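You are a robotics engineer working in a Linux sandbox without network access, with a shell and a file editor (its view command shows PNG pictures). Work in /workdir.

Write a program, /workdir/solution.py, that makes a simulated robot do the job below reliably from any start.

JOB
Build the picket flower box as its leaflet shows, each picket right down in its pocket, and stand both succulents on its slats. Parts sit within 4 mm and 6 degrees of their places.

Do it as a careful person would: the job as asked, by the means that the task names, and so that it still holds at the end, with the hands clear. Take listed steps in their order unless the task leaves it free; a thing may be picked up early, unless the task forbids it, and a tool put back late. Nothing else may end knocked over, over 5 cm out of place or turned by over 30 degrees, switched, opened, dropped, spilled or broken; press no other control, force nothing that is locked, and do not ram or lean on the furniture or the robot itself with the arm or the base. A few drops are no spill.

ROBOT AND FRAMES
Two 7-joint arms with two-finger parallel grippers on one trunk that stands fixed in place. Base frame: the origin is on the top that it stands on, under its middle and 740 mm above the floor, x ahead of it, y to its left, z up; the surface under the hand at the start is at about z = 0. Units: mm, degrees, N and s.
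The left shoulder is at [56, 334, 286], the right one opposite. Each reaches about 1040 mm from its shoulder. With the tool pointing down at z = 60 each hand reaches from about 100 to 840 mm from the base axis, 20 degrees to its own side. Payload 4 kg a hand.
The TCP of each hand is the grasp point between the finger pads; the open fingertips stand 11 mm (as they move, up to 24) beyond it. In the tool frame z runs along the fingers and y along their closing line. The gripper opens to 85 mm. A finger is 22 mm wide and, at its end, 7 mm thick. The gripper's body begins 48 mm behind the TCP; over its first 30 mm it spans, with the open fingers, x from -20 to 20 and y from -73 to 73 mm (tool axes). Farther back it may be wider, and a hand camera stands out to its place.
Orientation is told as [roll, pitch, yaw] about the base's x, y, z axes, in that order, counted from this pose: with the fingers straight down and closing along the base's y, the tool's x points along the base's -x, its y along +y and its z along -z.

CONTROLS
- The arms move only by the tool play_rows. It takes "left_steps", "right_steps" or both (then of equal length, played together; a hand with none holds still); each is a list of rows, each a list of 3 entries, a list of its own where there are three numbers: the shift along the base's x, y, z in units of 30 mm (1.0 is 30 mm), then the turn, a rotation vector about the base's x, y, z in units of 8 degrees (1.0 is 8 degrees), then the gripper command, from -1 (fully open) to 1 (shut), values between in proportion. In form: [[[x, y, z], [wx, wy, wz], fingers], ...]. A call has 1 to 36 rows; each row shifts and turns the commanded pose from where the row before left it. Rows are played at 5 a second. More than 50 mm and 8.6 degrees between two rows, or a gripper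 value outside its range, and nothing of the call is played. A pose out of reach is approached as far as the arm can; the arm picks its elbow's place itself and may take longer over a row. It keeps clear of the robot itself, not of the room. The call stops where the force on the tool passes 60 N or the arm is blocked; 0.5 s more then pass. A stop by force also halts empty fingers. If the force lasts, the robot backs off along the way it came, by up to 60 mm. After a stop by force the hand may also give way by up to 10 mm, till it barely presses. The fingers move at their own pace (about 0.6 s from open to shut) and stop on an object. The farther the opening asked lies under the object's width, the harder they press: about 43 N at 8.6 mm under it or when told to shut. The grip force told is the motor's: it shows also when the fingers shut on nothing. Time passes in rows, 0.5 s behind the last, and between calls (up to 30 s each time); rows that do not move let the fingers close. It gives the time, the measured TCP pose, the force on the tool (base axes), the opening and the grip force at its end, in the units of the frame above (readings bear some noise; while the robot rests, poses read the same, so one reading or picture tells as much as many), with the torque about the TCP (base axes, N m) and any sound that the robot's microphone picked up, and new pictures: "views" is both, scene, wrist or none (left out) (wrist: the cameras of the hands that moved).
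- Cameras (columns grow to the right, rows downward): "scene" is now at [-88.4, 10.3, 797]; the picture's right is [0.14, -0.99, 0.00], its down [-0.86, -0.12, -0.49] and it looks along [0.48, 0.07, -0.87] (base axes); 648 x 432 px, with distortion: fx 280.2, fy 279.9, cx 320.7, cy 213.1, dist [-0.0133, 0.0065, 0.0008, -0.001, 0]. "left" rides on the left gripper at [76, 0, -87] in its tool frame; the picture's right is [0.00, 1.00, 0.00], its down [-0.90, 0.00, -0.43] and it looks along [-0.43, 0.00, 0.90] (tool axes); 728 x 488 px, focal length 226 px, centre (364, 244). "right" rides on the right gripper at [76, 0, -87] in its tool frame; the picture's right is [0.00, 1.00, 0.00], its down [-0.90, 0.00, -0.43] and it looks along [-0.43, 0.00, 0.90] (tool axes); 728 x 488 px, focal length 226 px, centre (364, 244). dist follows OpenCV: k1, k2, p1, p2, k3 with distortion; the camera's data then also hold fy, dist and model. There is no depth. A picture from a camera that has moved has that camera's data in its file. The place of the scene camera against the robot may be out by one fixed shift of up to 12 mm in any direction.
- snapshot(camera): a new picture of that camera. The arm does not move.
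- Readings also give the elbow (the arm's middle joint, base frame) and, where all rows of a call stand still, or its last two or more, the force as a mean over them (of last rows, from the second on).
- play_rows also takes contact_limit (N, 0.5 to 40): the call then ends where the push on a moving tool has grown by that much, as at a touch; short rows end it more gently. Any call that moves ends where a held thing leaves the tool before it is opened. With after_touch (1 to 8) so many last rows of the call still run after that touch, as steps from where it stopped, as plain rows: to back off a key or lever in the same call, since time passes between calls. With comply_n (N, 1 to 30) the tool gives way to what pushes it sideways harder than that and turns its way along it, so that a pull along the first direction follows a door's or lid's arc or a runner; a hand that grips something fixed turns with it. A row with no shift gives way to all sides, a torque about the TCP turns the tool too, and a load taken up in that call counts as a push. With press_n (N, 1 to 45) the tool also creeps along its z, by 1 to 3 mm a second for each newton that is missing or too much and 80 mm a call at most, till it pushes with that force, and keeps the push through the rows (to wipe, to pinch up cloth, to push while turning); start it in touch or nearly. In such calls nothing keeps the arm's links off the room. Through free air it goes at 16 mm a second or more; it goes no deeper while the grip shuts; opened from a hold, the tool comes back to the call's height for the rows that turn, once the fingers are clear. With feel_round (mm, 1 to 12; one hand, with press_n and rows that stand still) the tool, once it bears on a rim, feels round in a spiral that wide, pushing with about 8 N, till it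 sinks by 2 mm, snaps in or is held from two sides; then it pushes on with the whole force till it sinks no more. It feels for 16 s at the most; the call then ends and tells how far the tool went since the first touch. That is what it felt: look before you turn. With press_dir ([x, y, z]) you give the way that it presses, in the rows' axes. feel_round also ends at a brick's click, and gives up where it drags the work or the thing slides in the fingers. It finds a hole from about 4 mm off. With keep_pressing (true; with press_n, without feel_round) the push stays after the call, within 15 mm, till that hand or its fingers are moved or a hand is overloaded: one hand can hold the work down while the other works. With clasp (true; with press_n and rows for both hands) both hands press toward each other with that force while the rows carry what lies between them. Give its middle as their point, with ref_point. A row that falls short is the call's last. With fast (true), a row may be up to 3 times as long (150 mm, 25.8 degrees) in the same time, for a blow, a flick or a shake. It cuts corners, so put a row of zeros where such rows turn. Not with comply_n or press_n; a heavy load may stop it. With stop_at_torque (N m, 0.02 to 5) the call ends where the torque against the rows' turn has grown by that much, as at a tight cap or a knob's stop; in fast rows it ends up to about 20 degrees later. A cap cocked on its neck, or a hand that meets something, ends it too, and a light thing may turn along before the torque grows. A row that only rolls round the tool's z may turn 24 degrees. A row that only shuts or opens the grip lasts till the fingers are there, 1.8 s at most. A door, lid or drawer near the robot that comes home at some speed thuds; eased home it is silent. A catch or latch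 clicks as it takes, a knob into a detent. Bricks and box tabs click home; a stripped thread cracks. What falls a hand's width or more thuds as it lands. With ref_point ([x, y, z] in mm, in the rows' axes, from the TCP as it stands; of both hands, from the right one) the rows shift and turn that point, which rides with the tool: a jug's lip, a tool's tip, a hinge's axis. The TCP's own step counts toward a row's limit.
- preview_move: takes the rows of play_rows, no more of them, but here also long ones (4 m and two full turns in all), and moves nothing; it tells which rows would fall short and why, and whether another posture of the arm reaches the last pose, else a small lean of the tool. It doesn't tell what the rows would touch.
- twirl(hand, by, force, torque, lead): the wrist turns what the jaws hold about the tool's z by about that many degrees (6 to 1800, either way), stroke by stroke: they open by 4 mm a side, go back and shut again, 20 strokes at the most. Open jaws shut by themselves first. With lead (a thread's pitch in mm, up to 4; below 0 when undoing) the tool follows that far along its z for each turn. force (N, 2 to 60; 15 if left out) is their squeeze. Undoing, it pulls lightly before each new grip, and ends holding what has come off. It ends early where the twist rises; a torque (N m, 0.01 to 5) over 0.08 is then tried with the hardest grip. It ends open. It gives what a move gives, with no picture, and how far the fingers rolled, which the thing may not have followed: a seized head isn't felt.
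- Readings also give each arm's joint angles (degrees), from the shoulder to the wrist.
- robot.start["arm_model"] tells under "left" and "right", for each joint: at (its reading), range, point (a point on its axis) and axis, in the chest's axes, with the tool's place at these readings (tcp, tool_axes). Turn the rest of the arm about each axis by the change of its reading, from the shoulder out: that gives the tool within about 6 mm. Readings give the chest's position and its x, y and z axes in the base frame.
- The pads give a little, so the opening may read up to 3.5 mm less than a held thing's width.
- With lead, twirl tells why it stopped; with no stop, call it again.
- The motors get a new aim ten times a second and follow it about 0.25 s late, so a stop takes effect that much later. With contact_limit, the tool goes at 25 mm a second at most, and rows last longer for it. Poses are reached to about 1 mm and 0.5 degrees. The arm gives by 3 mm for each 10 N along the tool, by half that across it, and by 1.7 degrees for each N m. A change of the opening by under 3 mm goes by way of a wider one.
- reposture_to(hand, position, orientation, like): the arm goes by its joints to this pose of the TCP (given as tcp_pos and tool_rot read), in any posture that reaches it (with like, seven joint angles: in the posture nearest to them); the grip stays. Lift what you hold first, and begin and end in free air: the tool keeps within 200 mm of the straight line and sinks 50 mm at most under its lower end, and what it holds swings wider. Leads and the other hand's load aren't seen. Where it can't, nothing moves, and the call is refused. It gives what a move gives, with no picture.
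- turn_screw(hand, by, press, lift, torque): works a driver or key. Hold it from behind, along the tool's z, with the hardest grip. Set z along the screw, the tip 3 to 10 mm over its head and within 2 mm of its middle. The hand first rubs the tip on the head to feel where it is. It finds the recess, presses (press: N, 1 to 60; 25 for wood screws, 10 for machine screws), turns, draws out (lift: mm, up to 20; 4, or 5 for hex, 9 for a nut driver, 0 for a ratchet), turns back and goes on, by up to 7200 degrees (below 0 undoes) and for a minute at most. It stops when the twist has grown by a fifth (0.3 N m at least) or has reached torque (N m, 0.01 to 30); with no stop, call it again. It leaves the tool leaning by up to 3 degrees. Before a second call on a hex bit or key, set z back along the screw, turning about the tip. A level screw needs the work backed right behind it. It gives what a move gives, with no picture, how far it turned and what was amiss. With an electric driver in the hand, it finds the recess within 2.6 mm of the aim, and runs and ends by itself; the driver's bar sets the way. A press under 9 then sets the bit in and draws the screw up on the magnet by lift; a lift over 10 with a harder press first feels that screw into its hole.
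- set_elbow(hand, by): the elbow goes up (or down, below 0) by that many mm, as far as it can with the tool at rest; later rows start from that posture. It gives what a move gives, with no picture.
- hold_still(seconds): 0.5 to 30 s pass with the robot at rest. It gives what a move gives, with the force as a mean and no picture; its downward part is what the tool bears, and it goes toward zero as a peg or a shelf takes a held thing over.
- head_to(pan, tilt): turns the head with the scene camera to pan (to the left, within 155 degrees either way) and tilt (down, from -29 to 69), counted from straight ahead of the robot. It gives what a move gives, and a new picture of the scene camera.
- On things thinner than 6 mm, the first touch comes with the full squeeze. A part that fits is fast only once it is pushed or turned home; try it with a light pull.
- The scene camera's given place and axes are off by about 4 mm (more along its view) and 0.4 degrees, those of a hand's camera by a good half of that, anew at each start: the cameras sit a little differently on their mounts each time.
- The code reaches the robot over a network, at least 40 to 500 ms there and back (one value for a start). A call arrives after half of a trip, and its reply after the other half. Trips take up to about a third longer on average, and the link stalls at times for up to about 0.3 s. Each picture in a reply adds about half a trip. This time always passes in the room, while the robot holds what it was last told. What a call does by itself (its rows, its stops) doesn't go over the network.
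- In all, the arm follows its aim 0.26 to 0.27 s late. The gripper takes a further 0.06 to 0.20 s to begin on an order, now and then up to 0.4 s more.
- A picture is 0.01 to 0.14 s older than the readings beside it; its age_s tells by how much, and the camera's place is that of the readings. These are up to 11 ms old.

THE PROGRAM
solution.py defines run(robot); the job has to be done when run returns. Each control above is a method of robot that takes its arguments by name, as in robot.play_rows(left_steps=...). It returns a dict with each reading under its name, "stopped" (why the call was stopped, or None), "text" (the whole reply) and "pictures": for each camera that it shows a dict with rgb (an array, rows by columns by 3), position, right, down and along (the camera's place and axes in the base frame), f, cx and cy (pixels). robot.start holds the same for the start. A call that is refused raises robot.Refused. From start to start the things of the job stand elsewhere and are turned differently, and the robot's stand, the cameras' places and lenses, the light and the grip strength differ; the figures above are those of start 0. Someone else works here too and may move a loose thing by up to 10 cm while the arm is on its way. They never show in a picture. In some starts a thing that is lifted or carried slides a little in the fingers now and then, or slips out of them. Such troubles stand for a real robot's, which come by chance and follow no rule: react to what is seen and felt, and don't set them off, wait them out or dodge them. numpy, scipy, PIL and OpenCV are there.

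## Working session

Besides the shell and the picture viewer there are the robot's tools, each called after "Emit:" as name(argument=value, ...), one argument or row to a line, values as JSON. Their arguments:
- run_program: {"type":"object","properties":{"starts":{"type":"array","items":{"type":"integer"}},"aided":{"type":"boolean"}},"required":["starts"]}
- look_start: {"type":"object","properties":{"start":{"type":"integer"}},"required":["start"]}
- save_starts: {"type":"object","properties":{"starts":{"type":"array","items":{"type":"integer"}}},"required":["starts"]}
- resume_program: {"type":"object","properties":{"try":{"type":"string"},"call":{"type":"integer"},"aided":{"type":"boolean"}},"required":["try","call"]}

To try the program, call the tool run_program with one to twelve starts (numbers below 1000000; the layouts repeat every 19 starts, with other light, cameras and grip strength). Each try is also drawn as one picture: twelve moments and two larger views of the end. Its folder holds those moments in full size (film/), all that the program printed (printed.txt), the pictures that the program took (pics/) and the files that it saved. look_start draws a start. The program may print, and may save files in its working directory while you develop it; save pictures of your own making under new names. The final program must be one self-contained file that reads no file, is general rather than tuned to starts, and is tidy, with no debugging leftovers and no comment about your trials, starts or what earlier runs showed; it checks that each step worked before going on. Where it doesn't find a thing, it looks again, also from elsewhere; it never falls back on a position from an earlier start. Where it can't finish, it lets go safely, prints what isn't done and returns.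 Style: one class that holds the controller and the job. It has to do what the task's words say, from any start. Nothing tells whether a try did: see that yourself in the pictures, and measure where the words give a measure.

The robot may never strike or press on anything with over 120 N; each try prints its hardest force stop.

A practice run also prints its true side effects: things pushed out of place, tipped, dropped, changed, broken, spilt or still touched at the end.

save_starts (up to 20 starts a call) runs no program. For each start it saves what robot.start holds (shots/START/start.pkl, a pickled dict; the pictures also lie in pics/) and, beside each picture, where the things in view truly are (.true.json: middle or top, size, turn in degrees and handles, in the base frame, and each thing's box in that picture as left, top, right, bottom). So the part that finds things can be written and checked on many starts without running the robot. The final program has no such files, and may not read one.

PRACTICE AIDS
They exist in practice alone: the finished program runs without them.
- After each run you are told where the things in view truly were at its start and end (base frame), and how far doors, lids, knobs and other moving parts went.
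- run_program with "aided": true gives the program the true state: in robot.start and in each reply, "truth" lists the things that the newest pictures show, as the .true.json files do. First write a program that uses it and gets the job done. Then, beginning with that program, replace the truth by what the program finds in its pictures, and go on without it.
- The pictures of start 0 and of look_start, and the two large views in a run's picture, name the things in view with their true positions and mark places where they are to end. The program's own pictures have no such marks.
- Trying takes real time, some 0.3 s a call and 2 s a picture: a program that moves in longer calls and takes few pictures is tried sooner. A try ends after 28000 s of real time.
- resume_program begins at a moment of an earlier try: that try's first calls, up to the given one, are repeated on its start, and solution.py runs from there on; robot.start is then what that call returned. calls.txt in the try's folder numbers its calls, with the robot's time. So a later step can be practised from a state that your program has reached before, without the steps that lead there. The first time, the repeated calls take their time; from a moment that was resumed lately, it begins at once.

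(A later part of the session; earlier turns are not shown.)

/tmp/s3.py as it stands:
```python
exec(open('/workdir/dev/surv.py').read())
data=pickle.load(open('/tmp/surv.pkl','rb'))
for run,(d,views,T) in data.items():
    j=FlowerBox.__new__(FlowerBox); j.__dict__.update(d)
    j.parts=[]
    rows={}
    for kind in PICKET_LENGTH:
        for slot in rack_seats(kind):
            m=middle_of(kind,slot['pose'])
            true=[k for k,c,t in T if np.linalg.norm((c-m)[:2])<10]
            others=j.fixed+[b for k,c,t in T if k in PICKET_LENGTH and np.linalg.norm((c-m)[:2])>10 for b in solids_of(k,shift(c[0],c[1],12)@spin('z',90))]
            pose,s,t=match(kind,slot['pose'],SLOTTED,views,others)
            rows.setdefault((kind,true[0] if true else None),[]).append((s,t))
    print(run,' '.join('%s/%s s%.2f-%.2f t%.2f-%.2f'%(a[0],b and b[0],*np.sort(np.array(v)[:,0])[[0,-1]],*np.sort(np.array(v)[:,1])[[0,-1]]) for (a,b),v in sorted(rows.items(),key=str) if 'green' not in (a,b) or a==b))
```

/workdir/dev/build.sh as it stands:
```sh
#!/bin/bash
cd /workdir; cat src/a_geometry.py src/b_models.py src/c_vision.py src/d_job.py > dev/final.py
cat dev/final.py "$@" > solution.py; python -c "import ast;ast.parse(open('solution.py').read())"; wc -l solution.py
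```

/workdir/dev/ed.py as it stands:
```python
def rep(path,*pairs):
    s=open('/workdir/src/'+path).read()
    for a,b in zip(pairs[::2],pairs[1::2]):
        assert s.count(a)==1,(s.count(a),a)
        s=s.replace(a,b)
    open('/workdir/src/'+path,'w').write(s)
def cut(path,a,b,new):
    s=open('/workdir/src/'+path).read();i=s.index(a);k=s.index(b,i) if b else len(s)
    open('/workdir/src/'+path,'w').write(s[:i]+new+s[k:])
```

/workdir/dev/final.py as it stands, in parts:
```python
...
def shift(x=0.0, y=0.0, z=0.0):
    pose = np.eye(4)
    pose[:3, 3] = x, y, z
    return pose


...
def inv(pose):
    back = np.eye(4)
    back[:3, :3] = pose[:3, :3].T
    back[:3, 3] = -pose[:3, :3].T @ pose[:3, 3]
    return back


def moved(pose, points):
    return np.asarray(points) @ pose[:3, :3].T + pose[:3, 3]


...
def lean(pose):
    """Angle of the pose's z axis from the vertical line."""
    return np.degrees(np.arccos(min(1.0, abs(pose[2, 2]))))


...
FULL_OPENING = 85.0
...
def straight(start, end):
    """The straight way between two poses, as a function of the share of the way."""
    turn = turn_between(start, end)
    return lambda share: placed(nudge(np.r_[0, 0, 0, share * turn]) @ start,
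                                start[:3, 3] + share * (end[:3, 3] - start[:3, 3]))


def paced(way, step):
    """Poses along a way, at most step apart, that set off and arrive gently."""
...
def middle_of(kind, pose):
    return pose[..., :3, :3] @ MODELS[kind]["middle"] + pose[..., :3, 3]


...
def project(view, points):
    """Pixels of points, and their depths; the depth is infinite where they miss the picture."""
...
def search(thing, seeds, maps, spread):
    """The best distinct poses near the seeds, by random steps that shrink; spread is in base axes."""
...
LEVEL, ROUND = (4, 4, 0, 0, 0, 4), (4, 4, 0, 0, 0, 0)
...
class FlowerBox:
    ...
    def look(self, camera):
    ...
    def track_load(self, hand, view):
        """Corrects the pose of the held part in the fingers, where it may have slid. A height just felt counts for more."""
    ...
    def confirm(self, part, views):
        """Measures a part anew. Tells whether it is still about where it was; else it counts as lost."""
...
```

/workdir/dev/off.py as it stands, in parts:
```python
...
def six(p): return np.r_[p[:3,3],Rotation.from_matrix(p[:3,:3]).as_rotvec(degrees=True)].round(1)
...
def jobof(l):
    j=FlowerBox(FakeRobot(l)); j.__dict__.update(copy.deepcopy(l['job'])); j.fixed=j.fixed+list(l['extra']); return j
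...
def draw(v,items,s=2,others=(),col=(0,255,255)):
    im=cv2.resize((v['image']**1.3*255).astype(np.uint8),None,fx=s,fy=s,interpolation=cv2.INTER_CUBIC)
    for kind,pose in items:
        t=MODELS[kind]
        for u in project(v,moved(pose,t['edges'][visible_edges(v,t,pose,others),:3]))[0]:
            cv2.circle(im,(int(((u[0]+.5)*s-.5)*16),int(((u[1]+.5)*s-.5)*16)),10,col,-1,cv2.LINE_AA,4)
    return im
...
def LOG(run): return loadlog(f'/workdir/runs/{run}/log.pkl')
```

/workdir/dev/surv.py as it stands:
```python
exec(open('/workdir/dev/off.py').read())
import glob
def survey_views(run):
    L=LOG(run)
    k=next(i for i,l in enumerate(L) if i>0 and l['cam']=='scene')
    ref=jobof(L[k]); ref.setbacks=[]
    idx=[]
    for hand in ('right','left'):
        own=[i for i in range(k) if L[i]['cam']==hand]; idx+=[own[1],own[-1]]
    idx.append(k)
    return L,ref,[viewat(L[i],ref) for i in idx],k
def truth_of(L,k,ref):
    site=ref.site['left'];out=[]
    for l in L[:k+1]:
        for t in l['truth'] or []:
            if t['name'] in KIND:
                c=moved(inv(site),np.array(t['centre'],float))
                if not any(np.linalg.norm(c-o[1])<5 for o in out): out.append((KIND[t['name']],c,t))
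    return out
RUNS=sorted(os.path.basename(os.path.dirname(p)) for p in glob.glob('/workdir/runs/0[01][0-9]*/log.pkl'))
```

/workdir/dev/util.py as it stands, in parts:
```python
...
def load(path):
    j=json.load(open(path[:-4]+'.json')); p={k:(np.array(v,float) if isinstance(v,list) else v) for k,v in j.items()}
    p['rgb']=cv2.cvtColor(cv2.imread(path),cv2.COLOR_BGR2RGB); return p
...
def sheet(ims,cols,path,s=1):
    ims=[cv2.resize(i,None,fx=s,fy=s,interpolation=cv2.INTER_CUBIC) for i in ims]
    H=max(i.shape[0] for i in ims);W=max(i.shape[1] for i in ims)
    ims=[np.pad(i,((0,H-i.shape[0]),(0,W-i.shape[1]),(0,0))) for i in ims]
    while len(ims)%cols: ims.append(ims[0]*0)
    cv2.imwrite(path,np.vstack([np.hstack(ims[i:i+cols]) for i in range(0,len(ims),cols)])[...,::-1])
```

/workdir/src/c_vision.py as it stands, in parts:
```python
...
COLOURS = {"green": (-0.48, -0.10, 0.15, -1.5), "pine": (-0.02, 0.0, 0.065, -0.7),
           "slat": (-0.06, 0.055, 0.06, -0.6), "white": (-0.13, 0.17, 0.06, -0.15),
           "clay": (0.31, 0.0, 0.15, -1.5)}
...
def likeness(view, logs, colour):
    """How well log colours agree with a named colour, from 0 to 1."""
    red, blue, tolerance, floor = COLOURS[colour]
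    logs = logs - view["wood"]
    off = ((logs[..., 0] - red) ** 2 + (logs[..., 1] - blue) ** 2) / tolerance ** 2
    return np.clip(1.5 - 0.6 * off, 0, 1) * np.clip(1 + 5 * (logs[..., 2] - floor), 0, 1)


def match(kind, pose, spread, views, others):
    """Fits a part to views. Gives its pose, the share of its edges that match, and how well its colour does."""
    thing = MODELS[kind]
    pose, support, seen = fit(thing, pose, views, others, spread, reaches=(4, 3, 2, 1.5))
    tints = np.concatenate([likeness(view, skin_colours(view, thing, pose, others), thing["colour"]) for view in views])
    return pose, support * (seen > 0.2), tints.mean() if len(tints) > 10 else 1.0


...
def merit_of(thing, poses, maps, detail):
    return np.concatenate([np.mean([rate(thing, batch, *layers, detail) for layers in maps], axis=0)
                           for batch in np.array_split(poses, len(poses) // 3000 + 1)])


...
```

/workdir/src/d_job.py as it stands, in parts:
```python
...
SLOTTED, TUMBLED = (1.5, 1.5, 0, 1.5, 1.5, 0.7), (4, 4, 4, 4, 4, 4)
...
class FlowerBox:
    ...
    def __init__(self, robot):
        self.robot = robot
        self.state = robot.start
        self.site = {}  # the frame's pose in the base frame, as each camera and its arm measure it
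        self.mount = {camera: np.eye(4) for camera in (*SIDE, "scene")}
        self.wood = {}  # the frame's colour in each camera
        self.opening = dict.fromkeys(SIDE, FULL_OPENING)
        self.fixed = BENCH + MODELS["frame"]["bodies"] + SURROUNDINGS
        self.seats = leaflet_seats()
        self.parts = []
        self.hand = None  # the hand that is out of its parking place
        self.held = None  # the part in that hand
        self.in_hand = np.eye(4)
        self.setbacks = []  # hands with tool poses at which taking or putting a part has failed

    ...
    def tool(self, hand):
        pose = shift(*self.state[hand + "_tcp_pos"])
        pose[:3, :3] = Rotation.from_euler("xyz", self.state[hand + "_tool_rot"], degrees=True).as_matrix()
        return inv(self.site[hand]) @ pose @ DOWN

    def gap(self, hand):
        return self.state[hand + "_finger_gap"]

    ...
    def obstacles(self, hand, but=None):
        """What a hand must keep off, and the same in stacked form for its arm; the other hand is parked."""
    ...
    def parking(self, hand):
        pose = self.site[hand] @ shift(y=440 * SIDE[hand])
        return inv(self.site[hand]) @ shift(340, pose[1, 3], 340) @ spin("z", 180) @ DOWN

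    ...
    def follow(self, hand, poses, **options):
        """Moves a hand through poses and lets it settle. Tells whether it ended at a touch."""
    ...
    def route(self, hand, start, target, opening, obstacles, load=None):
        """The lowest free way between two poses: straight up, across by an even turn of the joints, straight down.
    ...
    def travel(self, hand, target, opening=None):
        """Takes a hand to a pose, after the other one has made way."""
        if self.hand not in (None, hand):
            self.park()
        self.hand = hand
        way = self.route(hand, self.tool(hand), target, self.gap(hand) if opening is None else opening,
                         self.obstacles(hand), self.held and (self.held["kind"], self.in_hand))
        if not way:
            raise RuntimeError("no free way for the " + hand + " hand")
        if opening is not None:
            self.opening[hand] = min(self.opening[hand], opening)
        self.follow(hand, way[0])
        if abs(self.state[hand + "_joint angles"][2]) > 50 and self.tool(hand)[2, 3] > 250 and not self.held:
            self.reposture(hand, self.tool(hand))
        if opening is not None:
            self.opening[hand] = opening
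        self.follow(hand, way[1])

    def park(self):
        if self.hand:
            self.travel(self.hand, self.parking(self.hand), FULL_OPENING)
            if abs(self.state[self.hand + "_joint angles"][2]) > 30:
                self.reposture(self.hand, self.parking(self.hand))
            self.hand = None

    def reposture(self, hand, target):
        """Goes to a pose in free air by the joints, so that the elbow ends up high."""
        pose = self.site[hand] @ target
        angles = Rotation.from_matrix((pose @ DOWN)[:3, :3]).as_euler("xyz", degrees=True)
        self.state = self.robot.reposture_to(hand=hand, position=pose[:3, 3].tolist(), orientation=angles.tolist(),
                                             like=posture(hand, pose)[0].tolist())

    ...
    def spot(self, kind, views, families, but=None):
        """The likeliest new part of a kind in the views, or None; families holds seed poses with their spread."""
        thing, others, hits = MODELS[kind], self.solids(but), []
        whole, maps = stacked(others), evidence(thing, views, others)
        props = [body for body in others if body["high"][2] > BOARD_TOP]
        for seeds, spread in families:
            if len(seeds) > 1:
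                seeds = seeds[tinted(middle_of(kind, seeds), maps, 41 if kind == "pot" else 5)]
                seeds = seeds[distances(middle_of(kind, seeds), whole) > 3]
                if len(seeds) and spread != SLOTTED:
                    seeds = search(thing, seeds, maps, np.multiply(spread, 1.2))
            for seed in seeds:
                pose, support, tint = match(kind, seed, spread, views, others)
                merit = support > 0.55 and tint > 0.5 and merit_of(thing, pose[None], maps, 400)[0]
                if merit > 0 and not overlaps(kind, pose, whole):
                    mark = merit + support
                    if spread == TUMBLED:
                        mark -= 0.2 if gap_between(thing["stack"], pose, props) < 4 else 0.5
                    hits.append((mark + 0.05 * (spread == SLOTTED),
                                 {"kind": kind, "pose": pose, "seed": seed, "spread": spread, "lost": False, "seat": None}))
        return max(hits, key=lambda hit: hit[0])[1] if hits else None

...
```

```bash
cd /workdir && grep -h -B0 'hunt(' runs/0{08,09,11,12}*/trace.txt | sed 's/  */ /g' | cut -c1-170; echo; awk '/hunt\(/{f=1} f&&/(spot\(|judge\(|confirm\(|hunt\()/' runs/012_start18/trace.txt | sed 's/  */ /g' | sed 's/\[\[.*\]\], </ </' | cut -c1-150 | grep -n 'white' | head -70
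```

```text
 565 hunt(<pine [ 44.4 -205.2 16.6 0.1 -0.4 89.8] S LOST>) -> None <pine [ 45. -204. 12. 0.3 -0.4 89.3] S> cpu10
--
 77 hunt(<slat [ 15.2 343.9 26.8 0. 0. -0.1] L LOST>) -> None <slat [ 16.6 343.7 12. 0. 0. -0.3] L> cpu5
--
 87 hunt(<slat [ 71. 303.7 12. 0. 0. -0.8] L LOST>) -> None <slat [ 71.5 304.4 12. 0. 0. -0.1] L> cpu5
--
 103 hunt(<slat [ 69.7 304. 145.8 -0. -0. -0.2] L LOST>) -> None <slat [ 72.1 290.9 12. 0. 0. -2. ] L> cpu5
--
 475 hunt(<pot [ 22. -319. 12.3 -0.1 0.2 30. ] R LOST>) -> None <pot [ 22.4 -317.8 12. 0. 0. 0. ] R> cpu12
--
 66 hunt(<slat [ -0.2 273.5 12. 0. 0. 2.6] L LOST>) -> None <slat [ -0.4 272.6 12. 0. 0. 2.5] L> cpu5
--
 80 hunt(<slat [ 3.8 281.2 12. 0. 0. 2.5] L LOST>) -> None <slat [ 2.8 281.1 28.8 -4.2 177.9 -9.3] T> cpu5
--
 107 hunt(<slat [ 7.5 283.7 28.5 -4.1 176.4 -7.1] T LOST>) -> None <slat [ 20.6 290.1 12. 0. 0. 2.5] L> cpu5
--
 125 hunt(<slat [ 21.1 291.9 139.5 0.5 -0.2 2.4] L LOST>) -> None <slat [ 20.9 273.8 12. 1.3 -11.4 -175.1] T> cpu5
--
 142 hunt(<slat [ 20.9 273.8 12. 1.3 -11.4 -175.1] T LOST>) -> None <slat [ 28.3 288.6 12. 0. 0. 4.6] L> cpu5
--
 340 hunt(<pine [-13.3 205.2 12. 0.2 -0.1 89.7] S LOST>) -> None <pine [-14. 204.2 12. 0.2 0.2 90.2] S> cpu7
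--
 350 hunt(<pine [-14. 204.2 12. 0.2 0.2 90.2] S LOST>) -> None <pine [-14.3 204.9 12. 0.4 -0.1 90.2] S> cpu6
--
 360 hunt(<pine [-14.3 204.9 12. 0.4 -0.1 90.2] S LOST>) -> None <pine [-14.1 205.2 12. 0.4 -0.2 89.8] S> cpu7
--
 370 hunt(<pine [-14.1 205.2 12. 0.4 -0.2 89.8] S LOST>) -> None <pine [-13.7 204.2 12. 0. 0. 89.8] L> cpu6
--
 381 hunt(<pine [-13.7 204.2 12. 0. 0. 89.8] L LOST>) -> None <pine [-14. 204.5 12. 0.3 0. 90. ] S> cpu7
--
 552 hunt(<pot [ 0. 40. 80. 0. 0. 0.] R LOST>) -> None <pot [ 6.7 38.3 98.6 -111.4 5.1 136.1] L> cpu7
--
 576 hunt(<pot [-16.8 40.4 80. 0. 0. 0. ] R LOST>) -> None <pot [ 5.7 38.5 98.6 -111.3 5.3 135.9] L> cpu7
--
 618 hunt(<pot [-12.6 42.7 80. 0. 0. 0. ] R LOST>) -> None <pot [ 5.9 39. 98.6 -111.1 5.6 135.8] L> cpu7
--
 650 hunt(<pot [-11.4 22.7 98.6 -57.8 62.6 70.6] L LOST>) -> None <pot [ 6.3 40.2 98.6 -111.4 5. 136.1] L> cpu9
--
 137 hunt(<green [ 10.8 110.4 190.6 0.1 0. -167.3] S LOST>) -> None <green [ 55.8 142.3 12. 0. 0. -14.9] L> cpu5
--
 318 hunt(<white [ -71.8 -205. 12. -0.1 0.2 90.2] S LOST>) -> None <white [ -71.3 -205.3 12. -0.5 0.1 90.1] S> cpu11
--
 333 hunt(<white [ -71.3 -205.3 12. -0.5 0.1 90.1] S LOST>) -> None <white [ -71.5 -205.6 12. -0.7 0.5 89.9] S> cpu11
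--
 349 hunt(<white [ -71.5 -205.6 12. -0.7 0.5 89.9] S LOST>) -> None <white [ -71.9 -205.8 12. -0.6 0.7 89.8] S> cpu11
--
 365 hunt(<white [ -71.9 -205.8 12. -0.6 0.7 89.8] S LOST>) -> None <white [ -71.3 -205.2 12. -0.7 -0. 90. ] S> cpu12
--
 347 hunt(<pot [ 45.9 -384.1 18.6 49.3 67.2 -60.2] L LOST>) -> None <pot [ 61.9 -380.5 18.6 61.6 60.3 -75.3] L> cpu9
--
 356 hunt(<pot [ 80.2 -384.9 18.6 75.8 49.9 -92.6] L LOST>) -> None <pot [ 61.7 -380.1 18.6 61.3 60.5 -74.9] L> cpu9
--
 365 hunt(<pot [ 45.1 -385.5 18.6 48.6 67.5 -59.4] L LOST>) -> None <pot [ 61.7 -380.1 18.6 61.4 60.4 -75. ] L> cpu8
--
 374 hunt(<pot [ 46.2 -383. 18.6 48.7 67.5 -59.5] L LOST>) -> None <pot [ 62.2 -380.3 18.6 61.8 60.2 -75.5] L> cpu9
--
 426 hunt(<pot [118. 320.1 4.3 0.2 -0.2 60. ] L LOST>) -> None <pot [117.9 321.4 12. 0. 0. 0. ] R> cpu8
--
 670 hunt(<white [ 44.4 -207.2 4.2 -0.3 0.3 90. ] S LOST>) -> None <white [ -12.8 -204.4 12. -1.9 1.6 90.1] S> cpu12
--
 1333 hunt(<white [ 48.3 -196.4 14.5 1.4 0.6 -89.9] S LOST>) -> None <white [-147.4 -344.1 6. 2.3 126.2 126.2] L> cpu10
--
 1346 hunt(<white [-169.9 -305.1 6. 2.3 126.2 126.2] L LOST>) -> None <white [-175.1 -51.1 25. 69.3 69.2 -69.3] L> cpu12
--
 67 hunt(<slat [ -1. 290.5 12. 0. 0. 2.3] L LOST>) -> None <slat [ 0.1 288.9 12. 0. 0. 2.5] L> cpu5
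--
 422 hunt(<pot [ 129.2 -384.9 18.6 72.8 52.3 -89. ] L LOST>) -> None <pot [ 113.7 -381. 18.6 59.3 61.8 -72.4] L> cpu8
--
 431 hunt(<pot [ 128.5 -384.3 18.6 72.2 52.8 -88.2] L LOST>) -> None <pot [ 114.2 -381.2 18.6 59.5 61.6 -72.7] L> cpu8
--
 440 hunt(<pot [ 128. -383.7 18.6 71.6 53.2 -87.5] L LOST>) -> None <pot [ 113.8 -380.9 18.6 59.3 61.7 -72.5] L> cpu8
--
 449 hunt(<pot [ 128.7 -384.8 18.6 72.3 52.8 -88.3] L LOST>) -> None <pot [ 113.8 -381.2 18.6 59.4 61.7 -72.5] L> cpu8
--
 458 hunt(<pot [ 98.1 -387.3 18.6 47.6 68. -58.1] L LOST>) -> None <pot [ 113.4 -380.8 18.6 59.2 61.8 -72.4] L> cpu8
--
 467 hunt(<pot [ 129.5 -385.2 18.6 72.9 52.3 -89. ] L LOST>) -> None <pot [ 113.3 -381.2 18.6 59.1 61.9 -72.2] L> cpu9
--
 476 hunt(<pot [ 129. -385. 18.6 72.5 52.6 -88.6] L LOST>) -> None <pot [ 113.8 -381.3 18.6 59.2 61.8 -72.3] L> cpu8
--
 485 hunt(<pot [ 128.1 -384. 18.6 71.4 53.4 -87.3] L LOST>) -> None <pot [ 113.8 -381.1 18.6 59.4 61.7 -72.5] L> cpu8
--
 494 hunt(<pot [ 98.6 -384.1 18.6 46.7 68.4 -57. ] L LOST>) -> None <pot [ 113.7 -381.2 18.6 59.2 61.8 -72.3] L> cpu8
--
 503 hunt(<pot [ 128.4 -385.4 18.6 71.5 53.3 -87.4] L LOST>) -> None <pot [ 114.3 -381. 18.6 59.7 61.5 -73. ] L> cpu8
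--
 77 hunt(<slat [ 1.9 266.9 12. 0. 0. -3.3] L LOST>) -> None <slat [ 2.3 274.1 12. 0. 0. -3.1] L> cpu4
--
 201 hunt(<pine [ 101.3 -205.5 119.9 0.4 0.5 90.1] S LOST>) -> None <pine [ 101.8 -205.2 12. 0.6 0.4 90.4] S> cpu6
--
 414 hunt(<pot [ 126.1 -383. 18.6 71.5 53.3 -87.4] L LOST>) -> None <pot [ 112.7 -381.7 18.6 59.1 61.9 -72.2] L> cpu8
--
 453 hunt(<pot [ -0. -40. 80. 0. -0. -180.] R LOST>) -> None <pot [ -6.7 -39.3 80. 0. 0. 0. ] R> cpu9
--
 51 hunt(<slat [ 29.9 0.3 89. 0.2 0. -90.2] L LOST>) -> None <slat [ 19.8 -26.5 53.2 -15.9 16.8 92.7] T> cpu5
--
 332 hunt(<white [ 0. -300. 0. 0. 0. 0.] None LOST>) -> None <white [ -95.1 -379.5 6. 90. -0.1 -0.1] L> cpu12
--
 342 hunt(<white [-224.2 -450.8 0. 0. 0. 138.1] L LOST>) -> None <white [-172.2 -529.9 25. -58.7 75.4 58.7] L> cpu12
--
 355 hunt(<white [-176.8 -450. 25. -107.2 33.9 107.2] L LOST>) RAISED no free way for the left hand
--
 357 hunt(<white [-176.8 -450. 25. -107.2 33.9 107.2] L LOST>) RAISED no free way for the left hand
--
 359 hunt(<white [-176.8 -450. 25. -107.2 33.9 107.2] L LOST>) RAISED no free way for the left hand
--
 361 hunt(<white [-176.8 -450. 25. -107.2 33.9 107.2] L LOST>) RAISED no free way for the left hand
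--
 363 hunt(<white [-176.8 -450. 25. -107.2 33.9 107.2] L LOST>) RAISED no free way for the left hand
--
 363 hunt(<white [-176.8 -450. 25. -107.2 33.9 107.2] L LOST>) RAISED no free way for the left hand
--
 363 hunt(<white [-176.8 -450. 25. -107.2 33.9 107.2] L LOST>) RAISED no free way for the left hand
--
 363 hunt(<white [-176.8 -450. 25. -107.2 33.9 107.2] L LOST>) RAISED no free way for the left hand
--
 363 hunt(<white [-176.8 -450. 25. -107.2 33.9 107.2] L LOST>) RAISED no free way for the left hand
--
 363 hunt(<white [-176.8 -450. 25. -107.2 33.9 107.2] L LOST>) RAISED no free way for the left hand
--
 363 hunt(<white [-176.8 -450. 25. -107.2 33.9 107.2] L LOST>) RAISED no free way for the left hand
--
 363 hunt(<white [-176.8 -450. 25. -107.2 33.9 107.2] L LOST>) RAISED no free way for the left hand
--
 363 hunt(<white [-176.8 -450. 25. -107.2 33.9 107.2] L LOST>) RAISED no free way for the left hand
--
 50 hunt(<slat [ 15.3 285.2 132.8 0.3 -0.1 -0. ] L LOST>) -> None <slat [ 15.3 287.4 12. 0. 0. -0.1] L> cpu5
--
 71 hunt(<slat [ 58.9 165.2 198.3 0.4 -0.1 -37.5] L LOST>) -> None <slat [ 37.3 310.2 12. 0. 0. -2.2] L> cpu5
--
 85 hunt(<slat [ 37.3 285.2 12. 0. 0. -2.2] L LOST>) -> None <slat [ 35.3 286.3 12. 0. 0. 169. ] L> cpu5
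--
 137 hunt(<slat [-29.1 334.3 12. 0. 0. 169.2] L LOST>) -> None <slat [-28.4 333.2 12. 0. 0. 169.4] L> cpu5

1: 332 hunt(<white [ 0. -300. 0. 0. 0. 0.] None LOST>) -> None <white [ -95.1 -379.5 6. 90. -0.1 -0.1] L> cpu12
2: 338 spot(white, [view43, view44],  <white [ 0. -300. 0. 0. 0. 0.] None LOST>) -> <white [ -95.1 -379.5 6. 90. -0.1 -0.1] L> cpu12
3: judge(white [43, 44]) [ -95.1 -379.5 6. 90. -0.1 -0.1] 0.70 1.00
4: judge(white [43, 44]) [ 57.2 -379.4 6. 90. 0.3 0.3] 0.67 1.00
5: judge(white [43, 44]) [ 57.1 -379.4 6. 90. 0.4 0.4] 0.67 1.00
6: judge(white [43, 44]) [ 56.8 -383.6 6. 90. 0.7 0.7] 0.69 0.97
7: judge(white [43, 44]) [ 56.9 -383.2 6. 90. 0.6 0.6] 0.70 0.96
8: judge(white [43, 44]) [ -96.6 -384.3 6. 90. 1.1 1.1] 0.68 1.00
9: judge(white [43, 44]) [ 57.1 -379.4 6. 90. 0.4 0.4] 0.67 1.00
10: judge(white [43, 44]) [ 113.5 -463.2 6. 40.8 -101.7 -101.7] 0.60 0.98
11: judge(white [43, 44]) [ -67.5 -570. 25. -68.6 69.7 68.6] 0.66 1.00
12: judge(white [43, 44]) [ -67.3 -570.9 25. -68.7 69.6 68.7] 0.64 1.00
13: judge(white [43, 44]) [ -67.5 -530. 25. -69.5 69.1 69.5] 0.58 1.00
14: judge(white [43, 44]) [ -67.5 -491.5 25. -69.4 69.2 69.4] 0.62 1.00
15: judge(white [43, 44]) [ -67.5 -491. 25. -69.4 69.2 69.4] 0.61 1.00
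16: judge(white [43, 44]) [ -67.8 -553.1 25. -69.2 69.3 69.2] 0.66 0.99
17: judge(white [43, 44]) [ -67.9 -535.5 25. -68.8 69.6 68.8] 0.60 1.00
18: judge(white [43, 44]) [ -72.3 -205.6 12. 1.4 -0.8 90.2] 0.57 0.19
19: judge(white [43, 44]) [ -13.2 -204. 12. 0.1 -0.3 90. ] 0.92 0.57
20: judge(white [43, 44]) [ -65.9 -504.3 78.8 -84.8 -80.4 -55.9] 0.62 1.00
21: judge(white [43, 44]) [ -63.5 -503.4 79.1 -84.6 -77.2 -54. ] 0.60 1.00
22: judge(white [43, 44]) [ -66.8 -485.1 66.3 -77. 79.4 65.2] 0.67 1.00
23: judge(white [43, 44]) [ -63. -502.6 81.6 -85.9 -79. -52.4] 0.61 1.00
24: judge(white [43, 44]) [ -63.1 -502.7 81.2 -85.8 -78.8 -52.6] 0.60 1.00
25: judge(white [43, 44]) [ -65.5 -490.1 73.9 -77.5 82.7 65.8] 0.65 1.00
26: judge(white [43, 44]) [ -66.4 -484.5 69.3 -78.8 81.5 64.2] 0.65 1.00
27: judge(white [43, 44]) [ -65.6 -486.3 74.3 -77.7 83. 65.5] 0.65 1.00
28: 342 confirm(<white [ -95.1 -379.5 6. 90. -0.1 -0.1] L>, [view45]) -> False <white [-224.2 -450.8 0. 0. 0. 138.1] L LOST>
29: 342 spot(white, [view45],  <white [ -95.1 -379.5 6. 90. -0.1 -0.1] L>) -> <white [-224.2 -450.8 0. 0. 0. 138.1] L> 
30: judge(white [45]) [-224.2 -450.8 0. 0. 0. 138.1] 0.57 1.00
31: judge(white [45]) [-124.4 -264.7 25. 69. 69.5 -69. ] 0.58 1.00
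32: 342 hunt(<white [-224.2 -450.8 0. 0. 0. 138.1] L LOST>) -> None <white [-172.2 -529.9 25. -58.7 75.4 58.7] L> cpu12
33: 348 spot(white, [view46, view47],  <white [-224.2 -450.8 0. 0. 0. 138.1] L LOST>) -> <white [-172.2 -529.9 25. -58.7 75.4 58.7] L> cpu12
34: judge(white [46, 47]) [-172.6 -529.8 25. -58.6 75.5 58.6] 0.55 1.00
35: judge(white [46, 47]) [-172.2 -529.9 25. -58.7 75.4 58.7] 0.55 1.00
36: judge(white [46, 47]) [-269.2 -534.8 35.9 -51.5 68.5 82.7] 0.65 1.00
37: judge(white [46, 47]) [-270. -533.6 43.9 -51.4 74.3 83.9] 0.68 1.00
38: judge(white [46, 47]) [-270.7 -532.6 40.4 -47.8 70.6 85.4] 0.65 1.00
39: judge(white [46, 47]) [-270.9 -532.3 40.5 -47.3 70.6 85.4] 0.64 1.00
40: judge(white [46, 47]) [-269.9 -533.2 44.2 -50.8 73.9 84.3] 0.67 1.00
41: judge(white [46, 47]) [-267.3 -533.9 42. -55. 70.8 81.5] 0.69 1.00
42: judge(white [46, 47]) [-271.3 -532.2 39.9 -46.9 70.6 85.6] 0.62 1.00
43: judge(white [46, 47]) [-269.9 -528.2 41.6 -46.3 68.8 85.5] 0.67 1.00
44: 355 confirm(<white [-172.2 -529.9 25. -58.7 75.4 58.7] L>, [view48]) -> False <white [-176.8 -450. 25. -107.2 33.9 107.2] L LOST>
45: 355 spot(white, [view48],  <white [-172.2 -529.9 25. -58.7 75.4 58.7] L>) -> <white [-176.8 -450. 25. -107.2 33.9 107.2] L> 
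46: judge(white [48]) [-176.8 -450. 25. -107.2 33.9 107.2] 0.68 0.99
47: judge(white [48]) [-178.7 -453.1 25. -106. 35.5 106. ] 0.64 1.00
48: judge(white [48]) [-243.3 -407.7 25. -107.7 33.3 107.7] 0.56 1.00
49: 355 hunt(<white [-176.8 -450. 25. -107.2 33.9 107.2] L LOST>) RAISED no free way for the left hand
50: 357 hunt(<white [-176.8 -450. 25. -107.2 33.9 107.2] L LOST>) RAISED no free way for the left hand
51: 359 hunt(<white [-176.8 -450. 25. -107.2 33.9 107.2] L LOST>) RAISED no free way for the left hand
52: 361 hunt(<white [-176.8 -450. 25. -107.2 33.9 107.2] L LOST>) RAISED no free way for the left hand
53: 363 hunt(<white [-176.8 -450. 25. -107.2 33.9 107.2] L LOST>) RAISED no free way for the left hand
54: 363 hunt(<white [-176.8 -450. 25. -107.2 33.9 107.2] L LOST>) RAISED no free way for the left hand
55: 363 hunt(<white [-176.8 -450. 25. -107.2 33.9 107.2] L LOST>) RAISED no free way for the left hand
56: 363 hunt(<white [-176.8 -450. 25. -107.2 33.9 107.2] L LOST>) RAISED no free way for the left hand
57: 363 hunt(<white [-176.8 -450. 25. -107.2 33.9 107.2] L LOST>) RAISED no free way for the left hand
58: 363 hunt(<white [-176.8 -450. 25. -107.2 33.9 107.2] L LOST>) RAISED no free way for the left hand
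59: 363 hunt(<white [-176.8 -450. 25. -107.2 33.9 107.2] L LOST>) RAISED no free way for the left hand
60: 363 hunt(<white [-176.8 -450. 25. -107.2 33.9 107.2] L LOST>) RAISED no free way for the left hand
61: 363 hunt(<white [-176.8 -450. 25. -107.2 33.9 107.2] L LOST>) RAISED no free way for the left hand
```

```bash
cd /workdir && cat > /tmp/s4.py <<'E'
import re,glob
for p in sorted(glob.glob('/workdir/runs/0[01][0-9]*/trace.txt')):
    if int(p.split('/')[-2][:3])<9: continue
    L=[re.sub(r'\s+',' ',l) for l in open(p)]
    out=[]
    for i,l in enumerate(L):
        m=re.search(r'spot\((\w+), \[(view[^\]]*)\].*-> <\w+ (\[[^\]]*\]) (\w)',l)
        if not m: continue
        for k in L[i+1:i+60]:
            if 'judge' not in k: break
            if m.group(3) in k:
                s=k.split()[-2:];n=m.group(2).count('view')
                if m.group(4)!='S' and n<5: out.append('%s%s%d:%s'%(m.group(1)[:2],m.group(4),n,s[0][1:]))
                break
    print(p.split('/')[-2],' '.join(out))
E
python /tmp/s4.py
```

```text
009_start12 slL1: slL1: grL2:14.9] grL1:64.8] poR1:
009_start14 slL1:0.1] slL1: poR1: poL1:17.1] poL1:106.8] poL1:106.9]
009_start16 slL1:.1] slL1: poL1:60.2] poL2:75.3] poL1:92.6] poL2:74.9] poL1:59.4] poL2: poL1:59.5] poL2:75.5] poL1:75.5] poR2: poR1: poL1:37.6]
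009_start17 slL1:0.1] slL1:75.6] poR1: poR1:
009_start18 slL1: slL1: whL2:26.2] whL2:69.3]
009_start2 slL1:.1] slL2:.5] slL1:.2] poR1: poR1:
009_start5 slL1: slL1: poR1: poR1:
009_start7 slL1:0.2] slL1:0.2] poR1: poL1: poL2:72.4] poL1:88.2] poL2:72.7] poL1:87.5] poL2:72.5] poL1:88.3] poL2:72.5] poL1:58.1] poL2:72.4] poL1: poL2:72.2] poL1:88.6] poL2:72.3] poL1:87.3] poL2:72.5] poL1: poL2:72.3] poL1:87.4] poL2: poL1:73.4]
010_start0 
011_start12 slL1:.97 slL1:.98 poR1:.95 poL1:.71 poL1:.64 poL1:.65
011_start16 slL1:.00 slL1:.74 poL1:.92 poL1:.75 poL1:.70 poL1:.65
011_start18 slL1:.00 slL1:.89
011_start4 slL1:.99 slL1:.74 slL2:.90 slL1:.95 poR1:.92 poR1:.00
011_start6 slL1:.00 slL1:.99 poR1:.92 poR1:.95
011_start7 slL1:.98 slL1:.98 poR1:.93 poL1:.64 poL2:.82 poL1:.78 poR2:.86 poR1:.86
012_start10 slL1:.00 slL1:.89 poR1:.92 poR1:.92
012_start11 slL1:.98 slL1:.96 poR1:.91 poR1:.89
012_start13 slL1:.95 slL1:.85 poR1:.98 poR1:.97
012_start15 slL1:.00 slT2:.90 slT1:.99 slL1:.89 poR1:.91 poR1:.00
012_start18 slL1:.99 slL1:.86 whL2:.70 whL1:.57 whL2:.55 whL1:.68
012_start6 slL1:.98 slL1:.99 poR1:.92 poR1:.93
012_start8 slL1:.00 slL2:.86 slL1:.97 slL2:.92 slL2:.90 slL1:.00 slL1:.75 slL2:.90 slL1:.00 poR1:.94 poR1:.95
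012_start9 slL1:.98 slL1:.93 poR1:.92 poR1:.85
```

```bash
cd /workdir && python - <<'E'
exec(open('/workdir/dev/ed.py').read())
rep('c_vision.py','"white": (-0.13, 0.17, 0.06, -0.15)','"white": (-0.15, 0.18, 0.075, -0.15)',
'''    """How well log colours agree with a named colour, from 0 to 1."""
    red, blue, tolerance, floor = COLOURS[colour]
    logs = logs - view["wood"]
    off = ((logs[..., 0] - red) ** 2 + (logs[..., 1] - blue) ** 2) / tolerance ** 2
    return np.clip(1.5 - 0.6 * off, 0, 1) * np.clip(1 + 5 * (logs[..., 2] - floor), 0, 1)
''','''    """How well log colours agree with a named colour, from 0 to 1. What is overexposed passes for white."""
    red, blue, tolerance, floor = COLOURS[colour]
    blank = (logs[..., 2] > -0.03) & (logs[..., 1] > -0.08) & (colour == "white")
    logs = logs - view["wood"]
    off = ((logs[..., 0] - red) ** 2 + (logs[..., 1] - blue) ** 2) / tolerance ** 2
    return np.maximum(blank, np.clip(1.5 - 0.6 * off, 0, 1) * np.clip(1 + 5 * (logs[..., 2] - floor), 0, 1))
''')
rep('d_job.py','''                merit = support > 0.55 and tint > 0.5 and merit_of(thing, pose[None], maps, 400)[0]
''','''                merit = support > least_support and tint > least_tint and merit_of(thing, pose[None], maps, 400)[0]
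''','''            for seed in seeds:
                pose, support, tint = match(kind, seed''','''            least_support = 0.75 if kind == "white" and spread != SLOTTED else 0.55  # the table is white too
            least_tint = 0.3 if spread == SLOTTED else 0.5
            for seed in seeds:
                pose, support, tint = match(kind, seed''',
'''        self.setbacks = []  #''','''        self.way_back = []  # the last way that a hand took, backwards
        self.setbacks = []  #''',
'''        self.hand = hand
        way = self.route(hand, self.tool(hand), target, self.gap(hand) if opening is None else opening,
                         self.obstacles(hand), self.held and (self.held["kind"], self.in_hand))
        if not way:
            raise RuntimeError("no free way for the " + hand + " hand")
''','''        self.hand = hand
        way = self.route(hand, self.tool(hand), target, self.gap(hand) if opening is None else opening,
                         self.obstacles(hand), self.held and (self.held["kind"], self.in_hand))
        if not way and self.way_back and not self.held:
            self.retreat(hand)
            return self.travel(hand, target, opening)
        if not way:
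            raise RuntimeError("no free way for the " + hand + " hand")
        self.way_back = way[1][::-1]
''','''    def park(self):
        if self.hand:
            self.travel(self.hand, self.parking(self.hand), FULL_OPENING)
            if abs(self.state[self.hand + "_joint angles"][2]) > 30:
                self.reposture(self.hand, self.parking(self.hand))
            self.hand = None
''','''    def retreat(self, hand):
        """Takes an empty hand back along the way it came."""
        way, self.way_back = self.way_back, []
        nearest = np.argmin([np.abs((pose - self.tool(hand))[:3] * (100, 100, 100, 1)).sum() for pose in way])
        self.follow(hand, paced(straight(self.tool(hand), way[nearest]), 20.0) + way[nearest:])

    def park(self):
        if self.hand:
            self.travel(self.hand, self.parking(self.hand), FULL_OPENING)
            if abs(self.state[self.hand + "_joint angles"][2]) > 30:
                self.reposture(self.hand, self.parking(self.hand))
            self.hand, self.way_back = None, []
''')
E
sed -i 's/j.fixed=j.fixed+list(l\[.extra.\]); return j/j.fixed=j.fixed+list(l["extra"]); return j/' dev/off.py
python /tmp/s3.py | sed 's/g\/g[^p]*//' | awk '{print $1,$2,$3,$4,$5,$7,$8,$10,$11,$13}'
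```

```text
008_start0 p/p s0.87-0.92 t0.79-0.99 p/w t0.00-0.06 w/p t0.00-0.00 w/w t0.84-0.95
008_start1 p/p s0.84-0.93 t0.91-0.99 p/w t0.01-0.07 w/p t0.00-0.00 w/w t0.83-0.90
009_start2 p/p s0.84-0.90 t0.75-0.78 p/w t0.00-0.06 w/p t0.00-0.00 w/w t0.51-0.97
008_start3 p/p s0.88-0.91 t0.90-0.98 p/w t0.00-0.02 w/p t0.00-0.00 w/w t0.76-0.97
011_start12 p/p s0.86-0.95 t0.84-0.98 p/w t0.02-0.08 w/p t0.00-0.00 w/w t0.79-0.99
009_start14 p/p s0.87-0.91 t0.70-0.85 p/w t0.00-0.02 w/p t0.00-0.00 w/w t0.67-0.93
011_start16 p/p s0.82-0.91 t0.86-1.00 p/w t0.00-0.02 w/p t0.00-0.00 w/w t0.82-0.99
009_start17 p/p s0.88-0.95 t0.80-1.00 p/w t0.00-0.04 w/p t0.00-0.00 w/w t0.85-0.98
012_start18 p/p s0.90-0.94 t0.65-0.85 p/w t0.00-0.01 w/p t0.00-0.00 w/w t0.62-0.88
009_start5 p/p s0.80-0.92 t0.82-0.97 p/w t0.00-0.05 w/p t0.00-0.00 w/w t0.81-0.94
011_start7 p/p s0.86-0.93 t0.85-0.99 p/w t0.00-0.04 w/p t0.00-0.00 w/w t0.87-0.97
011_start4 p/p s0.84-0.91 t0.89-1.00 p/w t0.00-0.03 w/p t0.00-0.00 w/w t0.80-0.98
012_start6 p/p s0.89-0.97 t0.94-1.00 p/w t0.00-0.00 w/p t0.00-0.00 w/w t0.72-0.97
012_start10 p/p s0.83-0.91 t0.81-1.00 p/w t0.00-0.06 w/p t0.00-0.00 w/w t0.83-0.98
012_start11 p/p s0.88-0.95 t0.92-0.99 p/w t0.00-0.04 w/p t0.00-0.00 w/w t0.81-0.96
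012_start13 p/p s0.81-0.94 t0.87-0.96 p/w t0.00-0.05 w/p t0.00-0.00 w/w t0.85-0.97
012_start15 p/p s0.87-0.96 t0.67-0.98 p/w t0.00-0.07 w/p t0.00-0.00 w/w t0.82-0.96
012_start8 p/p s0.83-0.89 t0.81-0.92 p/w t0.01-0.02 w/p t0.00-0.00 w/w t0.77-0.97
012_start9 p/p s0.74-0.94 t0.80-0.97 p/w t0.02-0.11 w/p t0.00-0.00 w/w t0.80-0.96
```

```bash
cd /workdir && cat > /tmp/p1.py <<'E'
exec(open('/workdir/dev/off.py').read())
ims=[]
for run in ('012_start6','012_start9','012_start11'):
    L=LOG(run)
    for i,l in enumerate(L):
        h=l['job']['held']
        if h and h['kind']=='pot':
            for k in (i-1,i):
                j=jobof(L[k]);v=j.look(L[k]['cam'])
                if k==i: j.track_load(l['cam'],v); pose=j.held['pose']
                else:
                    part=min((p for p in j.parts if p['kind']=='pot'),key=lambda p:np.linalg.norm((p['pose']-j.tool(l['cam']))[:2,3])); j.confirm(part,[v]); pose=part['pose']
                s=5;im=draw(v,[('pot',pose)],s);c=project(v,middle_of('pot',pose))[0]*s
                x,y=int(c[0]),int(c[1]);ims.append(im[max(0,y-270):y+230,x-250:x+250])
                print(run,k,six(inv(j.tool(l['cam']))@pose))
            break
sheet(ims[::2]+ims[1::2],3,'/tmp/a.png')
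E
python /tmp/p1.py
```

```text
012_start6 47 [  1.2  -0.5 105.5 -90.2 155.7   0.1]
012_start6 48 [  1.8  -0.   53.  -89.9 155.7  -0.2]
012_start9 46 [   0.5    1.5  105.5   46.8 -173.8   -0. ]
012_start9 47 [  1.    0.   53.3 -46.5 173.5  -0.2]
012_start11 46 [  1.2  -1.8 106.2 -89.7 155.9  -0.2]
012_start11 47 [  -0.7    0.2   52.7   89.3 -154.6   -1.3]
```

View /tmp/a.png

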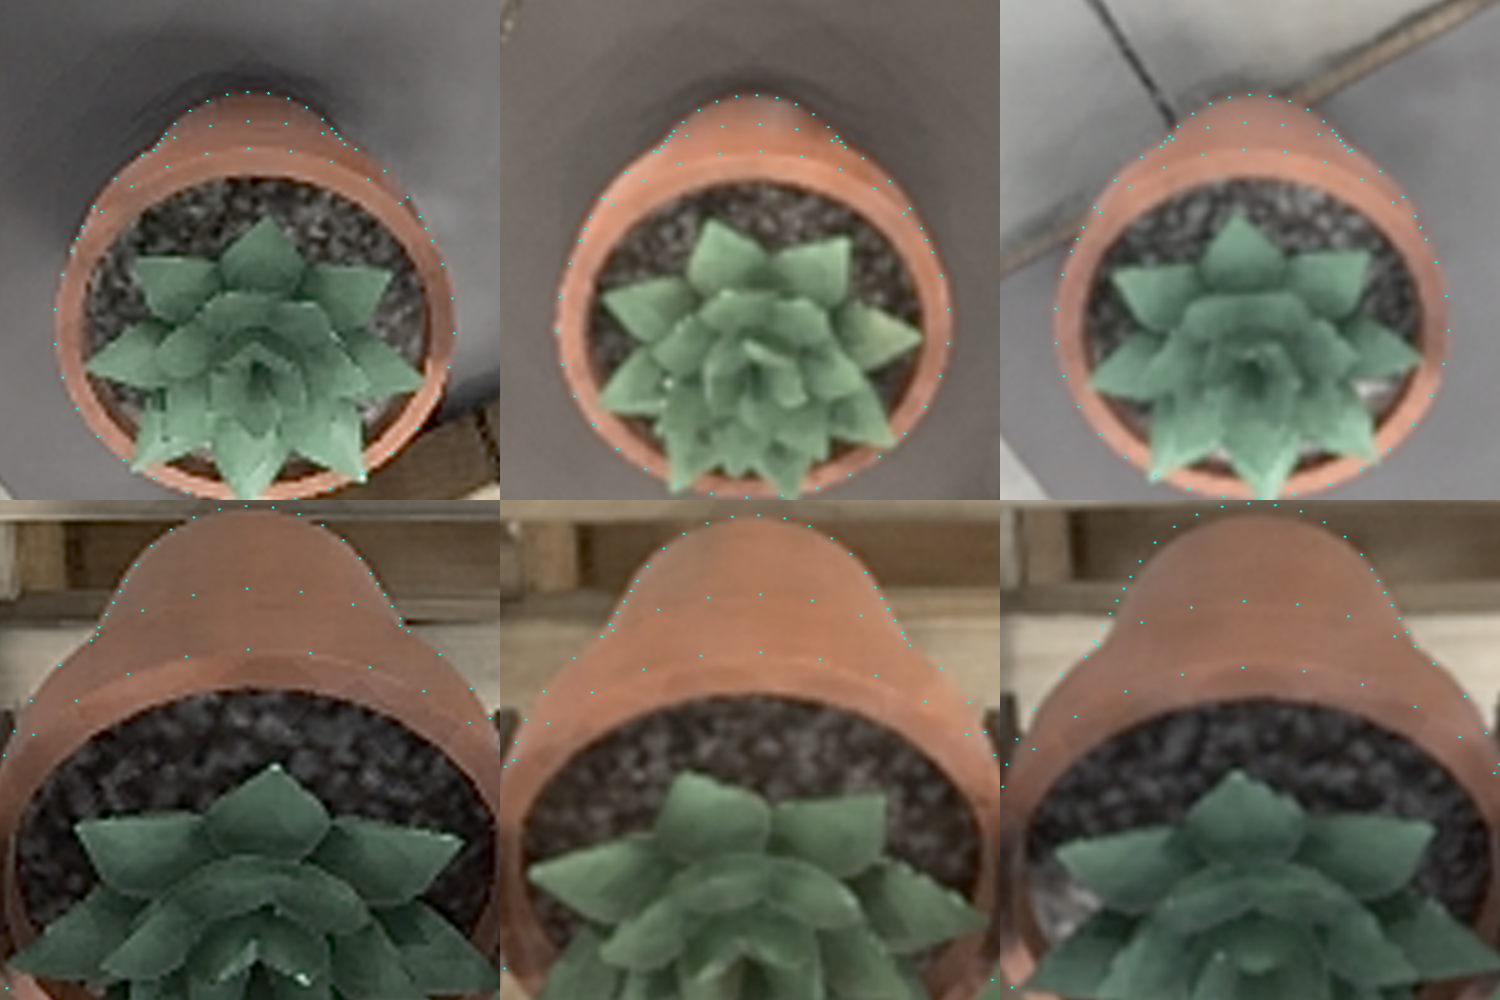

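```bash
cd /workdir && cat > /tmp/p2.py <<'E'
exec(open('/workdir/dev/surv.py').read())
S=[]
for run in RUNS:
    if int(run[:3])<8: continue
    L=LOG(run)
    for i,l in enumerate(L):
        h=l['job']['held']
        if i and h and h['kind']=='pot' and not L[i-1]['job']['held']:
            p=L[i-1];j=jobof(p);hand=p['cam'];v=j.look(hand);tool=j.tool(hand)
            T=[t for t in p['truth'] if t['name']=='potted succulent']
            B=[t for q in L[:10] for t in q['truth'] if 'board' in t['name'] or 'frame' in t['name']]
            if not T: continue
            site=j.site[hand]
            t=min(T,key=lambda t:np.linalg.norm(moved(inv(site),t['centre'])[:2]-tool[:2,3]))
            if t['tilt']>2 or t['foot_top_z'][0]!=12: continue
            c=moved(inv(site),np.array(t['centre'],float))
            if np.linalg.norm(c[:2]-tool[:2,3])>15: continue
            v2=jobof(l).look(hand)
            S.append((run,c,v,tool,v2,jobof(l).tool(hand),site,l['job']['in_hand']))
            if len(S)<3: print(t,B[:2],six(site))
pickle.dump(S,open('/tmp/pots.pkl','wb'));print(len(S))
E
python /tmp/p2.py; cat > /tmp/p3.py <<'E'
exec(open('/workdir/dev/surv.py').read())
S=pickle.load(open('/tmp/pots.pkl','rb'))
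E=[]
for run,c,v,tool,v2,tool2,site,ih in S:
    pose,s,t=match('pot',shift(c[0],c[1],12),ROUND,[v],[])
    e=tool[:3,:3].T@(pose[:3,3]-(c[0],c[1],12)); E.append(e[:2]); print(run,e[:2],round(s,2),site[:2,3],'tilt',round(lean(tool)))
print(np.mean(E,0),np.std(E,0))
E
python /tmp/p3.py
```

```text
{'name': 'potted succulent', 'centre': [343.0, -273.0, 48.0], 'size': [57.0, 57.0, 71.0], 'yaw': 2.0, 'tilt': 0, 'foot_top_z': [12.0, 83.0]} [{'name': 'flower box frame', 'centre': [265.0, 100.0, 43.0], 'size': [228.0, 169.0, 62.0], 'yaw': -90.0, 'tilt': 0, 'foot_top_z': [12.0, 74.0]}, {'name': 'picket board', 'centre': [310.0, 100.0, 19.0], 'size': [760.0, 320.0, 38.0], 'yaw': -90.0, 'tilt': 0, 'foot_top_z': [0.0, 38.0]}] [266.6 101.2   0.    0.    0.    0.1]
{'name': 'potted succulent', 'centre': [205.0, -272.0, 48.0], 'size': [57.0, 57.0, 71.0], 'yaw': 17.0, 'tilt': 0, 'foot_top_z': [12.0, 83.0]} [{'name': 'flower box frame', 'centre': [265.0, 100.0, 43.0], 'size': [228.0, 169.0, 62.0], 'yaw': -90.0, 'tilt': 0, 'foot_top_z': [12.0, 74.0]}, {'name': 'picket board', 'centre': [310.0, 100.0, 19.0], 'size': [760.0, 320.0, 38.0], 'yaw': -90.0, 'tilt': 0, 'foot_top_z': [0.0, 38.0]}] [266.5 101.1   0.    0.    0.    0.2]
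38
008_start0 [ 2.1 -0.7] 0.91 [266.6 101.2] tilt 0
008_start0 [ 2.6 -0.5] 0.8 [266.5 101.1] tilt 30
008_start1 [ 1.7 -0.2] 0.97 [ 264.  -100.2] tilt 0
008_start1 [-0.1  0.3] 0.98 [265.  -98.7] tilt 15
008_start1 [0.9 0.3] 0.9 [ 264.3 -100.4] tilt 15
008_start2 [0.8 0. ] 0.92 [314.8 -99.1] tilt 0
008_start3 [1.3 1.1] 0.89 [264.7  -0.3] tilt 0
008_start3 [0.6 1.4] 0.97 [263.6   1.1] tilt 15
009_start12 [ 2.1 -0.6] 0.97 [ 316.2 -100.2] tilt 0
009_start14 [ 1.3 -0. ] 0.92 [315.3 -49.7] tilt 0
009_start16 [ 1.6 -0.9] 0.95 [316.5  50.3] tilt 0
009_start17 [1.5 0.2] 0.95 [315.6  -0.3] tilt 0
009_start17 [-0.1  0.3] 0.97 [314.2  -0.6] tilt 0
009_start2 [ 0.8 -0.1] 0.93 [315.3 -99.5] tilt 0
009_start2 [ 0.8 -0.2] 0.85 [315.4 -99.4] tilt 15
009_start5 [0.7 0.4] 0.87 [315.6 -50.3] tilt 0
009_start5 [ 1.2 -0. ] 0.85 [315.5 -50.2] tilt 15
009_start7 [ 1.9 -0.2] 0.92 [315.2 -49.7] tilt 15
011_start12 [ 1.9 -0.6] 0.95 [ 316.1 -100.4] tilt 0
011_start4 [1.9 0.6] 0.92 [315.7 -50.2] tilt 0
011_start4 [1.5 0.7] 1.0 [314.5 -50.7] tilt 15
011_start6 [ 1.1 -0.3] 0.92 [266.4   0.4] tilt 0
011_start6 [ 1.2 -0.1] 0.95 [265.2  -0.5] tilt 15
011_start7 [1.2 0.7] 0.93 [315.4 -50. ] tilt 15
012_start10 [-0.1  0.7] 0.92 [314.4  -1.5] tilt 0
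012_start10 [0.6 1.1] 0.92 [314.3  -1.4] tilt 15
012_start11 [ 2.3 -0.4] 0.91 [264.  49.] tilt 0
012_start11 [ 1.1 -0.9] 0.89 [264.3  50.9] tilt 15
012_start13 [1.1 0.4] 0.98 [265.4   0.4] tilt 0
012_start13 [ 1.5 -0.7] 0.97 [265.1  -0.9] tilt 15
012_start15 [1.9 0.4] 0.91 [ 263.9 -100.7] tilt 0
012_start15 [-0.  -0.5] 1.0 [ 265.1 -100.4] tilt 15
012_start6 [ 0.5 -0.2] 0.92 [265.4   1.3] tilt 0
012_start6 [1.3 0.1] 0.93 [264.3   0.7] tilt 15
012_start8 [-0.1 -0.6] 0.94 [263.8   0. ] tilt 0
012_start8 [ 1.8 -0. ] 0.95 [264.7  -1.5] tilt 0
012_start9 [ 0.1 -0. ] 0.92 [ 316.2 -100.3] tilt 0
012_start9 [ 1.6 -0.5] 0.85 [ 316.  -100.3] tilt 15
[1.2 0. ] [0.7 0.6]
```

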